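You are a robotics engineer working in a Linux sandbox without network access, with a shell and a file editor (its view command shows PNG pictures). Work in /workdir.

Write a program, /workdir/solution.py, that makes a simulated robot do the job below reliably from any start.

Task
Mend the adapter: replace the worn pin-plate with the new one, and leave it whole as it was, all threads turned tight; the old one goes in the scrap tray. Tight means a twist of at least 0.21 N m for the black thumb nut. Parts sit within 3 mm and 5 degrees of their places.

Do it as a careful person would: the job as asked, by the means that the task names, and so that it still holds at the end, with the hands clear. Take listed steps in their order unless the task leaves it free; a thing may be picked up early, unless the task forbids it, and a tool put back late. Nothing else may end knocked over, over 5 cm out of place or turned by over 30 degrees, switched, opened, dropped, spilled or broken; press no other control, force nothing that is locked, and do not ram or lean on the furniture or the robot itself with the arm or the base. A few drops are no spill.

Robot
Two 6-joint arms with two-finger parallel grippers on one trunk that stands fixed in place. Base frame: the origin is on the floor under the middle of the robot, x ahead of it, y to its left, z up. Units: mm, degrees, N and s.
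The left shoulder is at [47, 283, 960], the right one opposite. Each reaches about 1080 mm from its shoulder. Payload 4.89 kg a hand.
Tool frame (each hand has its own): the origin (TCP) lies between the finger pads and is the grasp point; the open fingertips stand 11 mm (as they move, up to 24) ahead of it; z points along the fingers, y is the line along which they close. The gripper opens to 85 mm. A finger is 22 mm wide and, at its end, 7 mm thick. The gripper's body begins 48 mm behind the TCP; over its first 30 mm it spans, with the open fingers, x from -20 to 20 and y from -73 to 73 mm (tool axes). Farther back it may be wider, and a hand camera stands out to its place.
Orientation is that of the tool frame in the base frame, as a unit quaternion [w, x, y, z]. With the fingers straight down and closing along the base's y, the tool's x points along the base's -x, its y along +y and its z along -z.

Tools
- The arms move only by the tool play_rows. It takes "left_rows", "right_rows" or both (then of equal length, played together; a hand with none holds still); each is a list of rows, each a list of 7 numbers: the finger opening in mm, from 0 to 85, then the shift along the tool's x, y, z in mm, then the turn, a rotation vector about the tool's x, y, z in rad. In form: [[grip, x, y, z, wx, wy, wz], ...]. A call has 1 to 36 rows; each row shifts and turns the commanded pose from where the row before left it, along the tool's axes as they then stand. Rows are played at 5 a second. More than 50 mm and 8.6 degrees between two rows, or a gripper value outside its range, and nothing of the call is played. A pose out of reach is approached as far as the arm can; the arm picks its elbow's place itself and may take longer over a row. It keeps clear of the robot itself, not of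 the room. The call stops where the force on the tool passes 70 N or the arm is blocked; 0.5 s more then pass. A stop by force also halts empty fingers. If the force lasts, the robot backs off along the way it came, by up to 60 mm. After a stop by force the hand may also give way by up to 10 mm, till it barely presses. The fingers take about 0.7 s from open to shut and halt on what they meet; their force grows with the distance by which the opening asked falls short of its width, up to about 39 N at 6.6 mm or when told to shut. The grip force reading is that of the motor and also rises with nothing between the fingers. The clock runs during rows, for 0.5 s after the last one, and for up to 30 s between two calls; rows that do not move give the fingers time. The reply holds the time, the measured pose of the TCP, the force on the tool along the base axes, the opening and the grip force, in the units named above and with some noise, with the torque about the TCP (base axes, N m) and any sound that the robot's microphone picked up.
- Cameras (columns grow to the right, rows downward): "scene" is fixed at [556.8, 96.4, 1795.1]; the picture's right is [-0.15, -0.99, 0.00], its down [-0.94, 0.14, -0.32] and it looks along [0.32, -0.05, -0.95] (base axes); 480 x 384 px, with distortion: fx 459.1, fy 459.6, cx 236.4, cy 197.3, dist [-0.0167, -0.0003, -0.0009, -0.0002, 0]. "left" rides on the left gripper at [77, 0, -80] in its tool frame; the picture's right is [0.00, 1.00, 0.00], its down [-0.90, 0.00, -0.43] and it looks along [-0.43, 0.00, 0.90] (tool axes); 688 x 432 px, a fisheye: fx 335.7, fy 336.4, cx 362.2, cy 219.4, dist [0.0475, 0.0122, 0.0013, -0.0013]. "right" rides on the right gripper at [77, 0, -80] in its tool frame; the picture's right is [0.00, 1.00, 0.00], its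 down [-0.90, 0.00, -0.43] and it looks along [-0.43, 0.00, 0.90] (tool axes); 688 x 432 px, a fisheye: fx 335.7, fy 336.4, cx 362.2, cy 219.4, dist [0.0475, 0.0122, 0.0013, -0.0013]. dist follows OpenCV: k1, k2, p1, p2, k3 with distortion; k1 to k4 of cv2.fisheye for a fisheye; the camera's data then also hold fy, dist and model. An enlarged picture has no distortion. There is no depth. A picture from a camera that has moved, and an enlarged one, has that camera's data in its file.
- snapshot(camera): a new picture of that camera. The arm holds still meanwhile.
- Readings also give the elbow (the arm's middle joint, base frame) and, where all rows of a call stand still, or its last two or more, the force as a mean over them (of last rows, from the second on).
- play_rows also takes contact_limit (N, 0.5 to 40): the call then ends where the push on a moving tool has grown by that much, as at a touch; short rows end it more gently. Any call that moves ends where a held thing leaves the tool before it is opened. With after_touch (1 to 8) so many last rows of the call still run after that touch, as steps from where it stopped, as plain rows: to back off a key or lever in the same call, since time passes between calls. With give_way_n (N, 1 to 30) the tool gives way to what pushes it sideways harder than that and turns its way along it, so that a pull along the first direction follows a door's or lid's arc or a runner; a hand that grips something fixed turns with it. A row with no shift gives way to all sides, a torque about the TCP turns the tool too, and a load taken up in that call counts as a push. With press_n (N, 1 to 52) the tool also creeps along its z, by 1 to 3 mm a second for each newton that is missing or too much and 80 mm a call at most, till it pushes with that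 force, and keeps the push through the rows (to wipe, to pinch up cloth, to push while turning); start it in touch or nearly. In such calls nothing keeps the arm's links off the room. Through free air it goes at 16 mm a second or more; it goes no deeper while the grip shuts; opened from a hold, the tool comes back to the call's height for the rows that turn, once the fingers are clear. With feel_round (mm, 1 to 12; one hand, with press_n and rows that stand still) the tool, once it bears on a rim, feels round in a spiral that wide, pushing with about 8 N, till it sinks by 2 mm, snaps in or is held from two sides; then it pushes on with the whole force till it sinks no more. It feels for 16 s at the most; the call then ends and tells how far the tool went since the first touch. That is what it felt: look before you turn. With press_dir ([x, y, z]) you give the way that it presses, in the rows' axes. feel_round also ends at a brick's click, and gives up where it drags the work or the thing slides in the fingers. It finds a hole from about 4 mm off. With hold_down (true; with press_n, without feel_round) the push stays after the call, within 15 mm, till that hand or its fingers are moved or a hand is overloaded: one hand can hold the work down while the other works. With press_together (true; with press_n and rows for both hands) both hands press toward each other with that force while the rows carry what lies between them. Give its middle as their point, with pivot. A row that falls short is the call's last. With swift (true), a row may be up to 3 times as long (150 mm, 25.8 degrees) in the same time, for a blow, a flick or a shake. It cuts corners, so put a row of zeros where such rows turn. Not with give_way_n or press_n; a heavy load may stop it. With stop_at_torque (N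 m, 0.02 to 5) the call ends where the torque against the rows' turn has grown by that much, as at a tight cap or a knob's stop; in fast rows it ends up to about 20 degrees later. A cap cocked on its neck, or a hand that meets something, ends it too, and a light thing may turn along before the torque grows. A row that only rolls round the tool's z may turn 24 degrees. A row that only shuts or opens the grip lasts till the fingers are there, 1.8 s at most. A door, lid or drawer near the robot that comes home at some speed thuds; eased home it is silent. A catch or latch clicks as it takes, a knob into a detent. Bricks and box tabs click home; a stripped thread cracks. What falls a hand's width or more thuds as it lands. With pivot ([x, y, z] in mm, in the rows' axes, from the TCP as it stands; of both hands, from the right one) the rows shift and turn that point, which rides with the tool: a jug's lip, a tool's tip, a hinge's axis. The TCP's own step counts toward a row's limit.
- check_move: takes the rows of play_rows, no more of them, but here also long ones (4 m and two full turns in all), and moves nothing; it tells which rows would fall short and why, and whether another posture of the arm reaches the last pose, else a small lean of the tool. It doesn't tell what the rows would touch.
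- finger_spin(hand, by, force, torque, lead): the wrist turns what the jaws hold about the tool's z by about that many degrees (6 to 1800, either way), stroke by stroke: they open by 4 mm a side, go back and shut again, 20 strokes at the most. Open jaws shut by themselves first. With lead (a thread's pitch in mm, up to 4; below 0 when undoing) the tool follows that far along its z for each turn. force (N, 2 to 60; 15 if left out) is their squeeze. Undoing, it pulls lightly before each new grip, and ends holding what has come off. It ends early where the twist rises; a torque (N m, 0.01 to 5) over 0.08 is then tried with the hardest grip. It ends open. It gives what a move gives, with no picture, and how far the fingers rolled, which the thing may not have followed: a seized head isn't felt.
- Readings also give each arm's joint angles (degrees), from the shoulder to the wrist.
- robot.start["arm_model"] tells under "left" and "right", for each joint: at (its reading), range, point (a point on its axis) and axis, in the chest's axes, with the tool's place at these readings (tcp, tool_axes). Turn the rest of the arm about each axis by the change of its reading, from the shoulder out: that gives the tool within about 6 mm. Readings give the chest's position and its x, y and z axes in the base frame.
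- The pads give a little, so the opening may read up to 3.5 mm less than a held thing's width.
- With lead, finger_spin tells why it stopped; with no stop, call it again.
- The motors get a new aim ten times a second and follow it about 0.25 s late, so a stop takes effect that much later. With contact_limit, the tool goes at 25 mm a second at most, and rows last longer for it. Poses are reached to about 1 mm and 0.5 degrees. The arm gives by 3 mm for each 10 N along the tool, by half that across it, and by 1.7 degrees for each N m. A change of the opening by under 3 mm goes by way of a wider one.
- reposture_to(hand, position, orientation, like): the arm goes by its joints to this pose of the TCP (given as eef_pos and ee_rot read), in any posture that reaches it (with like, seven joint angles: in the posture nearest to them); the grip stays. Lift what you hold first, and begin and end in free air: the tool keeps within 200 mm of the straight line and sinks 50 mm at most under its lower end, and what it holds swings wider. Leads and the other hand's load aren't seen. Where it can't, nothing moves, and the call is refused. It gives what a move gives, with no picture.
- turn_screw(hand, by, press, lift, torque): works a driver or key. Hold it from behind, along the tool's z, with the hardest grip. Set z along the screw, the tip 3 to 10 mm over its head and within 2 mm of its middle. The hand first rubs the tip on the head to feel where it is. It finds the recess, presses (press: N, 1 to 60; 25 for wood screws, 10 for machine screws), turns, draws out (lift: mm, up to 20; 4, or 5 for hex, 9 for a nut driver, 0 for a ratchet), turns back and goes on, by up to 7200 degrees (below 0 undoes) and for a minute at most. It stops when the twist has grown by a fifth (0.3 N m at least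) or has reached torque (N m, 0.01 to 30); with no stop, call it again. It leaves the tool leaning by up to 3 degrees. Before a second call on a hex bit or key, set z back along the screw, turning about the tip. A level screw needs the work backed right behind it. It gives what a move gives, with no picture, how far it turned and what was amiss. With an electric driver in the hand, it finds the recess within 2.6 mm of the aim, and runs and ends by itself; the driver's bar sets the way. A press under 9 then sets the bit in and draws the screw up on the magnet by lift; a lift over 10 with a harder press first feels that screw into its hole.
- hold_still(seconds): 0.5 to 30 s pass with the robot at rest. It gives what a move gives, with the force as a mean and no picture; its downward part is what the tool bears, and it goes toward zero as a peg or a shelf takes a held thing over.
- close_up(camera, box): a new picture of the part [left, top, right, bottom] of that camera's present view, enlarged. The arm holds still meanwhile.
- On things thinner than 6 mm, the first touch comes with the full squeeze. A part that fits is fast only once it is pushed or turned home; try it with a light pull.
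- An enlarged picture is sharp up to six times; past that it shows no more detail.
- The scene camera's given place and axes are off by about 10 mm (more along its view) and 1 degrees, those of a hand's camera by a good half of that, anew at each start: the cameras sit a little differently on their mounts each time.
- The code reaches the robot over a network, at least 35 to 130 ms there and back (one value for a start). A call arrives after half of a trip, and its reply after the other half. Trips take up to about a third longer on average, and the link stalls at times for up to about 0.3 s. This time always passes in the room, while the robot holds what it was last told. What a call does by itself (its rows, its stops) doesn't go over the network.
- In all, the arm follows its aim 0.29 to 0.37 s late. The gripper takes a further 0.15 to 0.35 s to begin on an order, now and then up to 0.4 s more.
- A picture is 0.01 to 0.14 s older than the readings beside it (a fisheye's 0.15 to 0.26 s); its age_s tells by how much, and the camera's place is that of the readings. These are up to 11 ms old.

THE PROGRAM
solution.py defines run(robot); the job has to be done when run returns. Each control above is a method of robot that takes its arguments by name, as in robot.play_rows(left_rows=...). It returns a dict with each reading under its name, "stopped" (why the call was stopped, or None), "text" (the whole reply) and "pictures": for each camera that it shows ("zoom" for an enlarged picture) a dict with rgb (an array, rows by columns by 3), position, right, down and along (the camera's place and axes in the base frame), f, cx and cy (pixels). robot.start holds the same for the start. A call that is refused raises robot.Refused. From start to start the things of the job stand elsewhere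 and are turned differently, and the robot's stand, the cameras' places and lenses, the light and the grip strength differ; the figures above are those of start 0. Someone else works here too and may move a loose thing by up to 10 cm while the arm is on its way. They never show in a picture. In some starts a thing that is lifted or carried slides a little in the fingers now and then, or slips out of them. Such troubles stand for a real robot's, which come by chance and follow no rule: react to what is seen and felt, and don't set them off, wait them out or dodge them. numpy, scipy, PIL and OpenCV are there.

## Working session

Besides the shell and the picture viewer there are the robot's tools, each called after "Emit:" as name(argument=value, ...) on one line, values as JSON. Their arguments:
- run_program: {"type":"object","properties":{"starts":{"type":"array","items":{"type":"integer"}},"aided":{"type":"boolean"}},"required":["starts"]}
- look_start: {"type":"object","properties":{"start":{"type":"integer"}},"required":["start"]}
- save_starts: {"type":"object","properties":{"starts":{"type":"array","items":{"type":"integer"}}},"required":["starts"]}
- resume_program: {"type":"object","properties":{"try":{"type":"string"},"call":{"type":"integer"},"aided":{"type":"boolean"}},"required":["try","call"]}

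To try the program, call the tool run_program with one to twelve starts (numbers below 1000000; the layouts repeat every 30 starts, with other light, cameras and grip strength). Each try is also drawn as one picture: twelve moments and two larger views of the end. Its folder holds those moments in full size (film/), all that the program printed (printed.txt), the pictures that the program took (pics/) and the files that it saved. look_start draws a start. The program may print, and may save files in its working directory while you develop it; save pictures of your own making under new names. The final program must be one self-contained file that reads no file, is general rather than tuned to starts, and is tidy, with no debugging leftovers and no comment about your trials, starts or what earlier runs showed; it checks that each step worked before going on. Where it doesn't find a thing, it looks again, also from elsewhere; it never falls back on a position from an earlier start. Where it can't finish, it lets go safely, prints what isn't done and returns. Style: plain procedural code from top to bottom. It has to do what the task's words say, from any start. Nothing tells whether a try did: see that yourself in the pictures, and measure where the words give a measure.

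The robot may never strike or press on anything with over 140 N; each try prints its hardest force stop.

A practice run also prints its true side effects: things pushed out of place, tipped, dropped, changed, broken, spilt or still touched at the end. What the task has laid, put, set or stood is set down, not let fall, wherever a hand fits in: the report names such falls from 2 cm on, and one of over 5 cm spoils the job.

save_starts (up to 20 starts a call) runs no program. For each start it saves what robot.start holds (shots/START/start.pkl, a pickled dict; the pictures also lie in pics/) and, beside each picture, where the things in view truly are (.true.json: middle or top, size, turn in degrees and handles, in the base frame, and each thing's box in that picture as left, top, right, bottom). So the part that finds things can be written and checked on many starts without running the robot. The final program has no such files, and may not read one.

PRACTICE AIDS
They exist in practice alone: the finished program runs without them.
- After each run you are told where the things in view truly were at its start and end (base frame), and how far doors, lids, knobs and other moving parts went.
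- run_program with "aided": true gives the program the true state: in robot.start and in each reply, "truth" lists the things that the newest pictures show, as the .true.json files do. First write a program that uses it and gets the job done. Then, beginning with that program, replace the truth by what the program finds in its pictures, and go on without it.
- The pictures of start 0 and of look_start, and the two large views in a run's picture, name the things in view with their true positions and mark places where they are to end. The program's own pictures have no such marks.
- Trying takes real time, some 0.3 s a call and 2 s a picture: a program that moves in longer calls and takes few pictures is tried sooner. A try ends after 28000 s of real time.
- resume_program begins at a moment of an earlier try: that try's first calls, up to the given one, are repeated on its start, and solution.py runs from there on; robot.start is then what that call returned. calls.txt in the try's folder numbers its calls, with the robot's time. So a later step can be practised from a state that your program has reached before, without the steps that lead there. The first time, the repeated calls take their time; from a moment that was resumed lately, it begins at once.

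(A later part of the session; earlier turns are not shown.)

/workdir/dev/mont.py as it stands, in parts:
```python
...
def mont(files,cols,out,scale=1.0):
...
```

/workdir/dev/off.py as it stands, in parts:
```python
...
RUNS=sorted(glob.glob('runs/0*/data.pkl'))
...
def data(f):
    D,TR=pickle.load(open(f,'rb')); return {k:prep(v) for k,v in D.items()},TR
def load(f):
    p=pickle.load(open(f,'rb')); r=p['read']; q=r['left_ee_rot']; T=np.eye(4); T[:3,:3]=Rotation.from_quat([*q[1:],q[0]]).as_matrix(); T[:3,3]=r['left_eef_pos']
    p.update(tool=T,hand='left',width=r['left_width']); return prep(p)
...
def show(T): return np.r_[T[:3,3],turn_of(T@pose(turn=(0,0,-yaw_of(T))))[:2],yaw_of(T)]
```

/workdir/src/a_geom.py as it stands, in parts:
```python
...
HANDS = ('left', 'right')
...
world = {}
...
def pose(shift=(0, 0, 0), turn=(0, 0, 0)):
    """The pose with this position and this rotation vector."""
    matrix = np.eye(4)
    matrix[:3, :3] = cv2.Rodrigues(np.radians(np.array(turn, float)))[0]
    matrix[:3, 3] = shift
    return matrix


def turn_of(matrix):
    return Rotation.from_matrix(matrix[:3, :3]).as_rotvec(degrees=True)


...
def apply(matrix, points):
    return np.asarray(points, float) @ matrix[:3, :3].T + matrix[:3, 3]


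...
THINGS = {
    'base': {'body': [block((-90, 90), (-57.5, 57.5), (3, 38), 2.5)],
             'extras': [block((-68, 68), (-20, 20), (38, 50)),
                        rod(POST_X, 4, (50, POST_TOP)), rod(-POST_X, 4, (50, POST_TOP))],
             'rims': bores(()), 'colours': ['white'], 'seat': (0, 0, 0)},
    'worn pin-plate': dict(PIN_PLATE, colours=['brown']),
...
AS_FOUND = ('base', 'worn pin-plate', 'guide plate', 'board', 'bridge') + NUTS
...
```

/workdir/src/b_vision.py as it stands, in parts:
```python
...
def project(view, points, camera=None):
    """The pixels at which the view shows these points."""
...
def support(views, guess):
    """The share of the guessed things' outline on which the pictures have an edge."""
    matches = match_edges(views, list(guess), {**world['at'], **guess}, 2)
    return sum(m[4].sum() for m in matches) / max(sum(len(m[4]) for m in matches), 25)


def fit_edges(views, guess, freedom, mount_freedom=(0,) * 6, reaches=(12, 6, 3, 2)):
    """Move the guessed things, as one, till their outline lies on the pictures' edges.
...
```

View /workdir/dev/m1.png

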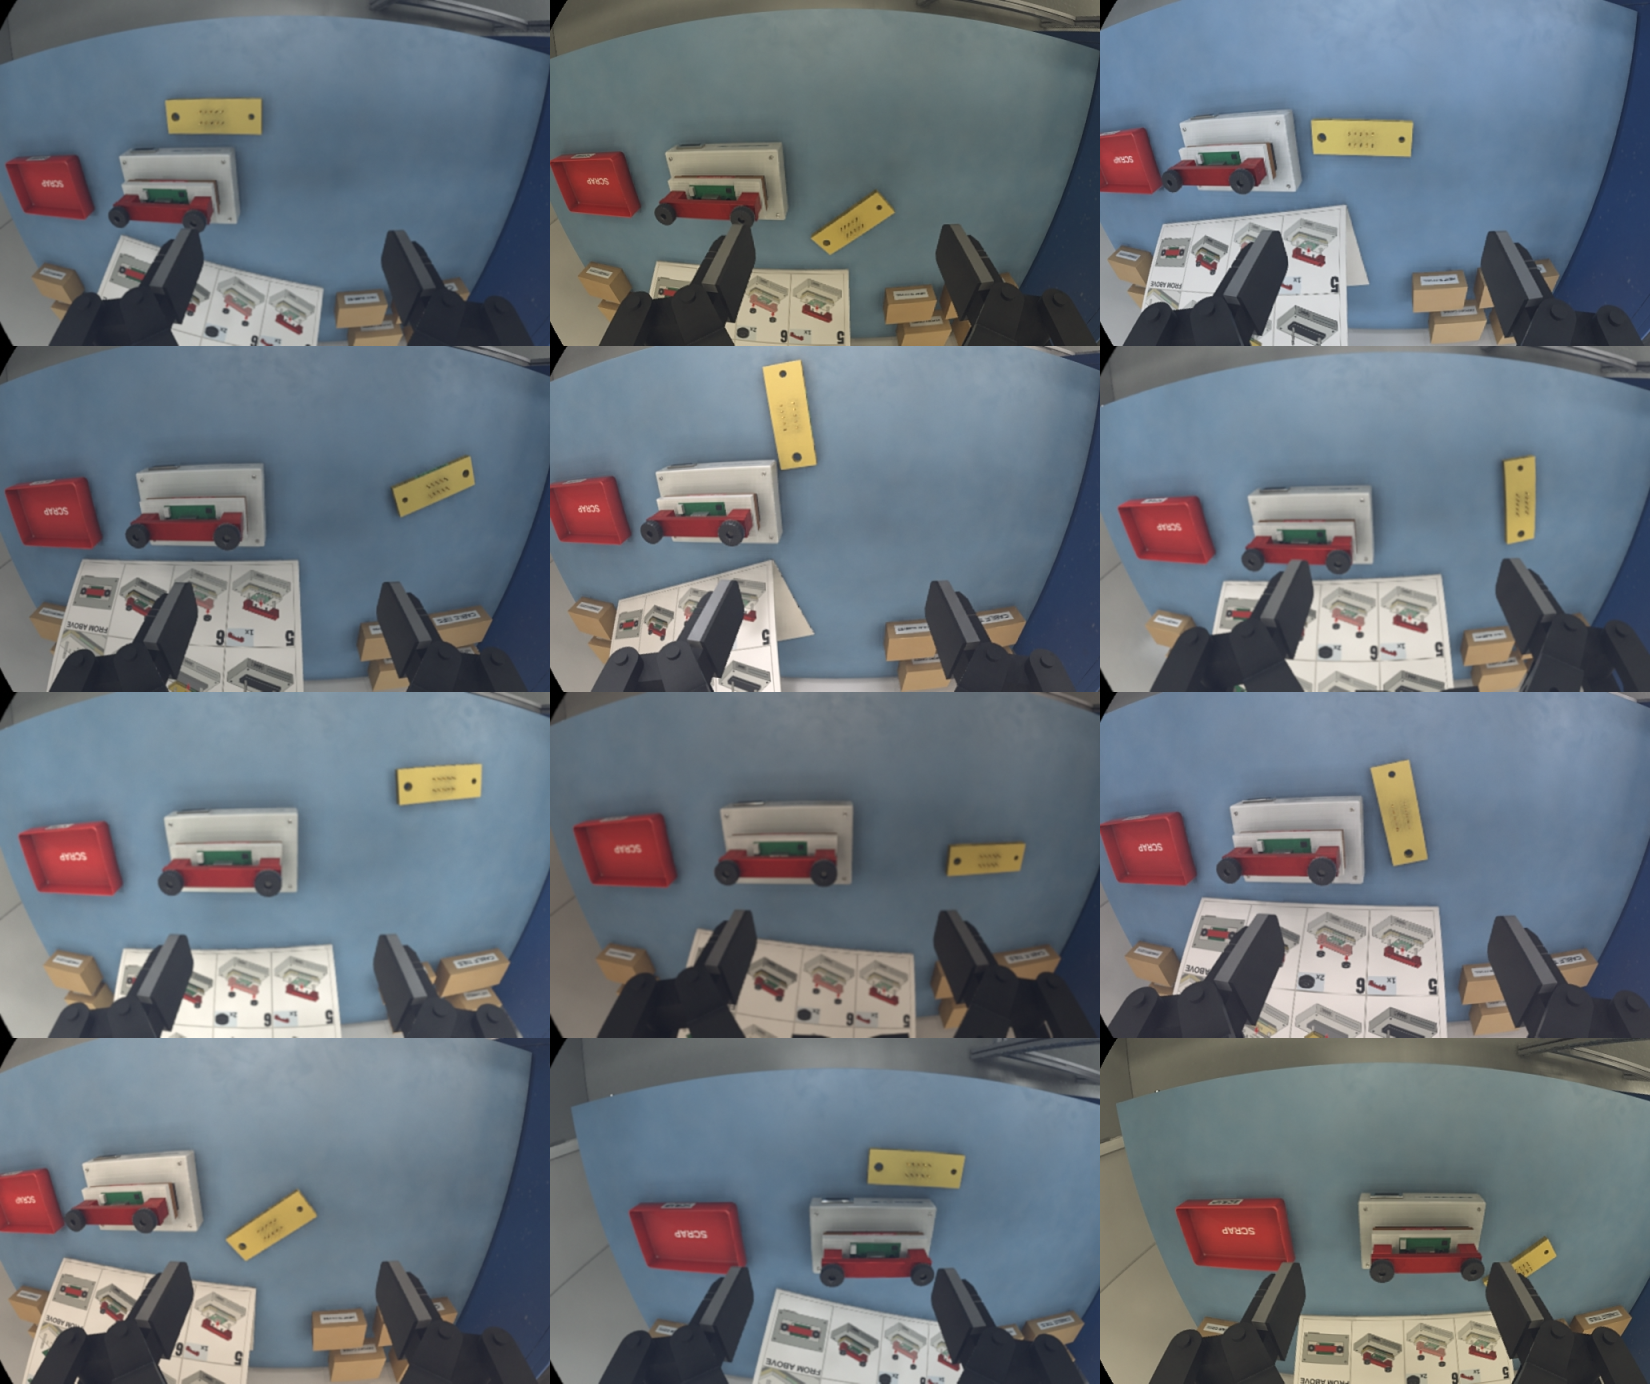

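```bash
cd /workdir; cat > dev/t2.py <<'E'
exec(open('dev/off.py').read())
def stack(T,names=AS_FOUND): return {n:T@pose(THINGS[n]['seat']) for n in names}
def nominal(p):
    C=np.eye(4); C[:3]=np.c_[p['right'],p['down'],p['along'],p['position']]; M=inv(p['tool'])@C; return pose(M[:3,3],turn_of(M))
rng=np.random.default_rng(0); MM={}
for f in RUNS:
    D,TR=data(f); c=TR['red hold-down bridge']['centre']
    for rep in range(2):
        world['mount']={h:nominal(D['start'+h]) for h in HANDS}; N=world['mount']['left']
        g=stack(pose((c[0]+rng.uniform(-10,10),c[1]+rng.uniform(-10,10),740),(0,0,90+rng.uniform(-4,4))))
        t=time.time()
        W=[D['c%d'%k] for k in range(4)]; V=[D['c%dz'%k] for k in range(4)]
        g=fit_edges(W,g,(20,20,5,0,0,10),(6,6,6,1,1,1),(24,16,12,8,4))
        a=show(g['base'])-[c[0],c[1],740,0,0,90]
        g=fit_edges(V,g,(20,20,10,0,0,10),(6,6,6,1,1,1),(6,4,3,2))
        fl=stack(g['base']@pose(turn=(0,0,180)))
        world['at']=g
        print(f[9:16],a[[0,1,2,5]],(show(g['base'])-[c[0],c[1],740,0,0,90])[[0,1,2,5]],world['mount']['left'][:3,3]-N[:3,3],turn_of(inv(N)@world['mount']['left']),'%.2f'%support(V,g),'%.2f %.2f'%(support(V,{'board':g['board']}),support(V,{'board':fl['board']})),'wrong %.2f'%support(V,stack(g['base']@pose((7,7,0),(0,0,3)))),'%.1f'%(time.time()-t))
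        world['at']={}
    MM[f]=(dict(world['mount']),g)
pickle.dump(MM,open('dev/mounts.pkl','wb'))
E
python dev/t2.py
```

```text
start16 [-0.09  0.01 -0.54  0.2 ] [-0.07 -0.04 -0.09  0.15] [ 2.94  0.21 -3.14] [ 0.45 -0.32 -0.57] 0.95 0.84 0.71 wrong 0.25 0.9
start16 [-0.09  0.01 -0.54  0.23] [-0.07 -0.03 -0.09  0.15] [ 2.95  0.19 -3.14] [ 0.45 -0.32 -0.57] 0.95 0.84 0.71 wrong 0.26 0.9
start18 [ 0.03  0.12 -0.01  0.2 ] [0.08 0.06 0.13 0.32] [ 1.29 -5.34 -1.79] [-0.46  0.39 -0.45] 0.98 0.94 0.77 wrong 0.31 0.9
start18 [ 0.11  0.03 18.32 -0.34] [ 0.15 -0.02 16.08 -0.45] [  1.3   -4.27 -17.64] [-0.47  0.06  0.23] 0.84 0.71 0.63 wrong 0.31 0.9
start2/ [ 0.01 -0.02 18.42  0.04] [ 0.03  0.06 15.98 -0.13] [-1.34  3.97 -8.56] [-0.7  -0.3   0.15] 0.83 0.71 0.64 wrong 0.35 0.9
start2/ [-0.02  0.02  0.17  0.09] [ 0.    0.06  0.07 -0.01] [-1.58  3.88  7.15] [-0.61 -0.26  0.03] 0.98 0.94 0.78 wrong 0.35 0.9
start3/ [ 0.12  0.14 -0.51  0.23] [ 0.14  0.06 -0.29  0.28] [ 5.    0.17 -0.78] [ 0.59  0.84 -0.11] 0.96 0.87 0.74 wrong 0.27 1.0
start3/ [ 0.12  0.14 -0.52  0.24] [ 0.14  0.06 -0.29  0.28] [ 5.    0.17 -0.78] [ 0.59  0.84 -0.11] 0.96 0.87 0.74 wrong 0.27 0.9
start4/ [-0.08  0.12  0.37  0.17] [-0.03  0.25  0.36  0.09] [4.66 2.99 0.06] [ 0.11  0.22 -0.14] 0.98 0.93 0.78 wrong 0.31 0.9
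start4/ [-0.08  0.12  0.37  0.17] [-0.03  0.25  0.36  0.08] [4.65 2.99 0.06] [ 0.11  0.22 -0.14] 0.98 0.93 0.78 wrong 0.31 0.9
start9/ [ 0.18  0.01 17.13  0.34] [ 0.18 -0.02 15.51  0.47] [ -4.7   -6.86 -18.59] [-0.64 -0.17 -0.07] 0.83 0.70 0.63 wrong 0.27 0.9
start9/ [ 0.18  0.01 17.21  0.34] [ 0.18 -0.03 15.5   0.44] [ -4.7   -6.83 -18.57] [-0.64 -0.18 -0.04] 0.83 0.71 0.63 wrong 0.27 0.9
start10 [ 0.02  0.28 -0.02  0.03] [ 0.06  0.21  0.48 -0.24] [7.39 3.19 1.27] [0.16 0.02 0.49] 0.96 0.91 0.77 wrong 0.28 1.0
start10 [ 0.03  0.28 -0.01  0.01] [ 0.06  0.21  0.48 -0.24] [7.39 3.19 1.27] [0.16 0.01 0.49] 0.96 0.91 0.77 wrong 0.28 0.9
start14 [-0.07  0.06  0.55  0.17] [-0.05  0.04  0.85  0.24] [-0.6  -2.24 -6.81] [-0.16  0.22 -0.48] 0.95 0.83 0.68 wrong 0.21 0.9
start14 [-0.02  0.02 15.93 -0.24] [ 0.01  0.02 16.03 -0.69] [ -0.54  -1.05 -22.02] [-0.16 -0.17  0.36] 0.81 0.66 0.57 wrong 0.23 0.9
start17 [ 0.    0.01 -0.3   0.31] [-0.    0.08 -0.22  0.28] [-8.32 -0.57  9.74] [-0.03  0.34 -0.64] 0.96 0.89 0.73 wrong 0.29 1.0
start17 [ 0.    0.01 -0.3   0.3 ] [-0.    0.08 -0.22  0.28] [-8.31 -0.56  9.74] [-0.04  0.33 -0.64] 0.96 0.89 0.72 wrong 0.29 1.0
start25 [-0.04  0.01 -0.73 -0.  ] [-0.   -0.   -0.07 -0.23] [ 0.23  2.92 -1.35] [-0.09 -0.04  0.5 ] 0.96 0.88 0.74 wrong 0.27 0.9
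start25 [-0.04  0.01 -0.73 -0.01] [-0.   -0.   -0.07 -0.23] [ 0.23  2.91 -1.35] [-0.09 -0.04  0.5 ] 0.96 0.88 0.74 wrong 0.27 0.9
```

```bash
cd /workdir; sed -i 's/(20,20,5,0,0,10)/(20,20,0,0,0,10)/; s/range(2):/range(1):/' dev/t2.py; python dev/t2.py | cut -c1-75; cat > dev/t3.py <<'E'
exec(open('dev/off.py').read())
MM=pickle.load(open('dev/mounts.pkl','rb'))
ims=[]
for f in RUNS:
    D,TR=data(f); world['mount'],g=MM[f]; B=g['base']
    med=np.median(D['s1']['rgb'][:280].reshape(-1,3),0); gain=np.array([100,125,150])/med
    def hsv(v,P):
        px=project(v,np.array([P],float))[0].round().astype(int); c=np.median(v['rgb'][px[1]-1:px[1]+2,px[0]-1:px[0]+2].reshape(-1,3),0)*gain
        h=cv2.cvtColor(np.float32([[c]]),cv2.COLOR_RGB2HSV)[0,0]; return '%3d %.2f %3d|'%tuple(h)
    n=TR['pin-plate']; N=pose((*n['centre'][:2],752),(0,0,n['yaw'])); t=TR['scrap tray']['centre']
    print(f[14:16],'wht',hsv(D['s1'],apply(B,(0,45,38))),hsv(D['c2'],apply(B,(0,57,10))),hsv(D['c1'],apply(B,(0,45,38))),'red',hsv(D['s1'],apply(B,(0,0,104))),hsv(D['s2'],(t[0]+25,t[1],744)),'blk',hsv(D['s1'],apply(B,(66,0,120))),hsv(D['c1'],apply(B,(66,0,120))),'yel',hsv(D['s1'],apply(N,(35,0,0))),'brn',hsv(D['c2z'],apply(B,(45,25,55))),'grn',hsv(D['c0'],apply(B,(0,18,74))),'tab',hsv(D['c0'],apply(B,(-50,100,0))),hsv(D['c1'],apply(B,(0,-85,0))))
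    ims.append(cv2.convertScaleAbs((D['c1']['rgb']*gain)[...,::-1]))
mont(ims[:9],3,'dev/m1.png',0.7)
E
python dev/t3.py
```

```text
start16 [-0.1   0.01  0.    0.18] [-0.07 -0.04 -0.09  0.15] [ 2.95  0.21 -3
start18 [0.03 0.12 0.   0.2 ] [0.08 0.06 0.13 0.32] [ 1.3  -5.34 -1.79] [-0
start2/ [-0.02  0.03  0.    0.1 ] [ 0.    0.06  0.07 -0.01] [-1.58  3.88  7
start3/ [0.1  0.14 0.   0.22] [ 0.14  0.06 -0.29  0.28] [ 5.    0.18 -0.78]
start4/ [-0.07  0.13  0.    0.18] [-0.03  0.25  0.36  0.09] [4.66 2.99 0.07
start9/ [0.18 0.02 0.   0.07] [ 0.21 -0.01  0.31 -0.05] [-4.71 -6.16 -3.37]
start10 [0.02 0.28 0.   0.01] [ 0.06  0.21  0.48 -0.24] [7.39 3.19 1.27] [0
start14 [-0.06  0.06  0.    0.2 ] [-0.05  0.04  0.85  0.25] [-0.61 -2.25 -6
start17 [-0.01  0.01  0.    0.32] [-0.    0.08 -0.22  0.28] [-8.31 -0.56  9
start25 [-0.06  0.02  0.   -0.02] [-0.   -0.   -0.07 -0.23] [ 0.24  2.92 -1
16 wht 194 0.05 179| 210 0.18 124| 202 0.05 194| red 352 0.60 123| 355 0.62 168| blk 222 0.22  75| 223 0.24  68| yel  48 0.43 187| brn   3 0.21  77| grn 166 0.42  87| tab 211 0.30 179| 210 0.38 133|
18 wht 187 0.06 171| 202 0.14 121| 193 0.08 197| red 354 0.61 120| 355 0.62 169| blk 220 0.20  68| 222 0.22  73| yel  51 0.46 175| brn  13 0.26  81| grn 159 0.46  98| tab 209 0.32 185| 208 0.37 133|
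2/ wht 204 0.05 186| 204 0.13 121| 200 0.05 192| red 355 0.62 116| 357 0.60 154| blk 218 0.18  65| 218 0.18  63| yel  49 0.44 180| brn  21 0.35  90| grn 156 0.46  95| tab 210 0.31 175| 210 0.34 122|
3/ wht 184 0.06 166| 207 0.14 116| 189 0.06 162| red 352 0.61 124| 355 0.60 156| blk 216 0.20  67| 218 0.23  60| yel  50 0.44 171| brn  14 0.27  86| grn 161 0.42  85| tab 210 0.31 158| 211 0.37 101|
4/ wht 196 0.06 185| 207 0.17 137| 196 0.06 172| red 351 0.60 120| 355 0.60 142| blk 224 0.21  73| 220 0.22  68| yel  50 0.38 209| brn  21 0.29  97| grn 163 0.41  79| tab 209 0.30 159| 210 0.36 120|
9/ wht 191 0.08 172| 204 0.16 132| 194 0.08 200| red 353 0.58 122| 354 0.58 161| blk 218 0.23  71| 220 0.25  74| yel  53 0.42 161| brn  15 0.25  74| grn 163 0.43  90| tab 208 0.31 178| 208 0.36 129|
10 wht 198 0.05 167| 208 0.13 127| 188 0.05 161| red 353 0.61 128| 355 0.59 154| blk 222 0.20  66| 224 0.23  55| yel  49 0.42 185| brn  18 0.28  81| grn 162 0.43  89| tab 210 0.30 157| 209 0.34 112|
14 wht 186 0.09 162| 206 0.19 139| 193 0.10 200| red 352 0.60 122| 353 0.58 163| blk 222 0.28  64| 220 0.30  75| yel  53 0.43 163| brn   3 0.19  79| grn 165 0.43  94| tab 208 0.32 189| 211 0.38 137|
17 wht 191 0.06 170| 207 0.12 127| 199 0.07 159| red 354 0.57 122| 355 0.58 146| blk 219 0.18  70| 222 0.20  59| yel  50 0.41 177| brn  20 0.31  80| grn 160 0.40  83| tab 209 0.31 150| 211 0.36 107|
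25 wht 191 0.07 191| 204 0.15 129| 197 0.08 188| red 350 0.58 114| 353 0.59 136| blk 221 0.22  70| 216 0.23  68| yel  51 0.43 160| brn  10 0.24  80| grn 163 0.43  88| tab 208 0.31 173| 209 0.36 120|
```

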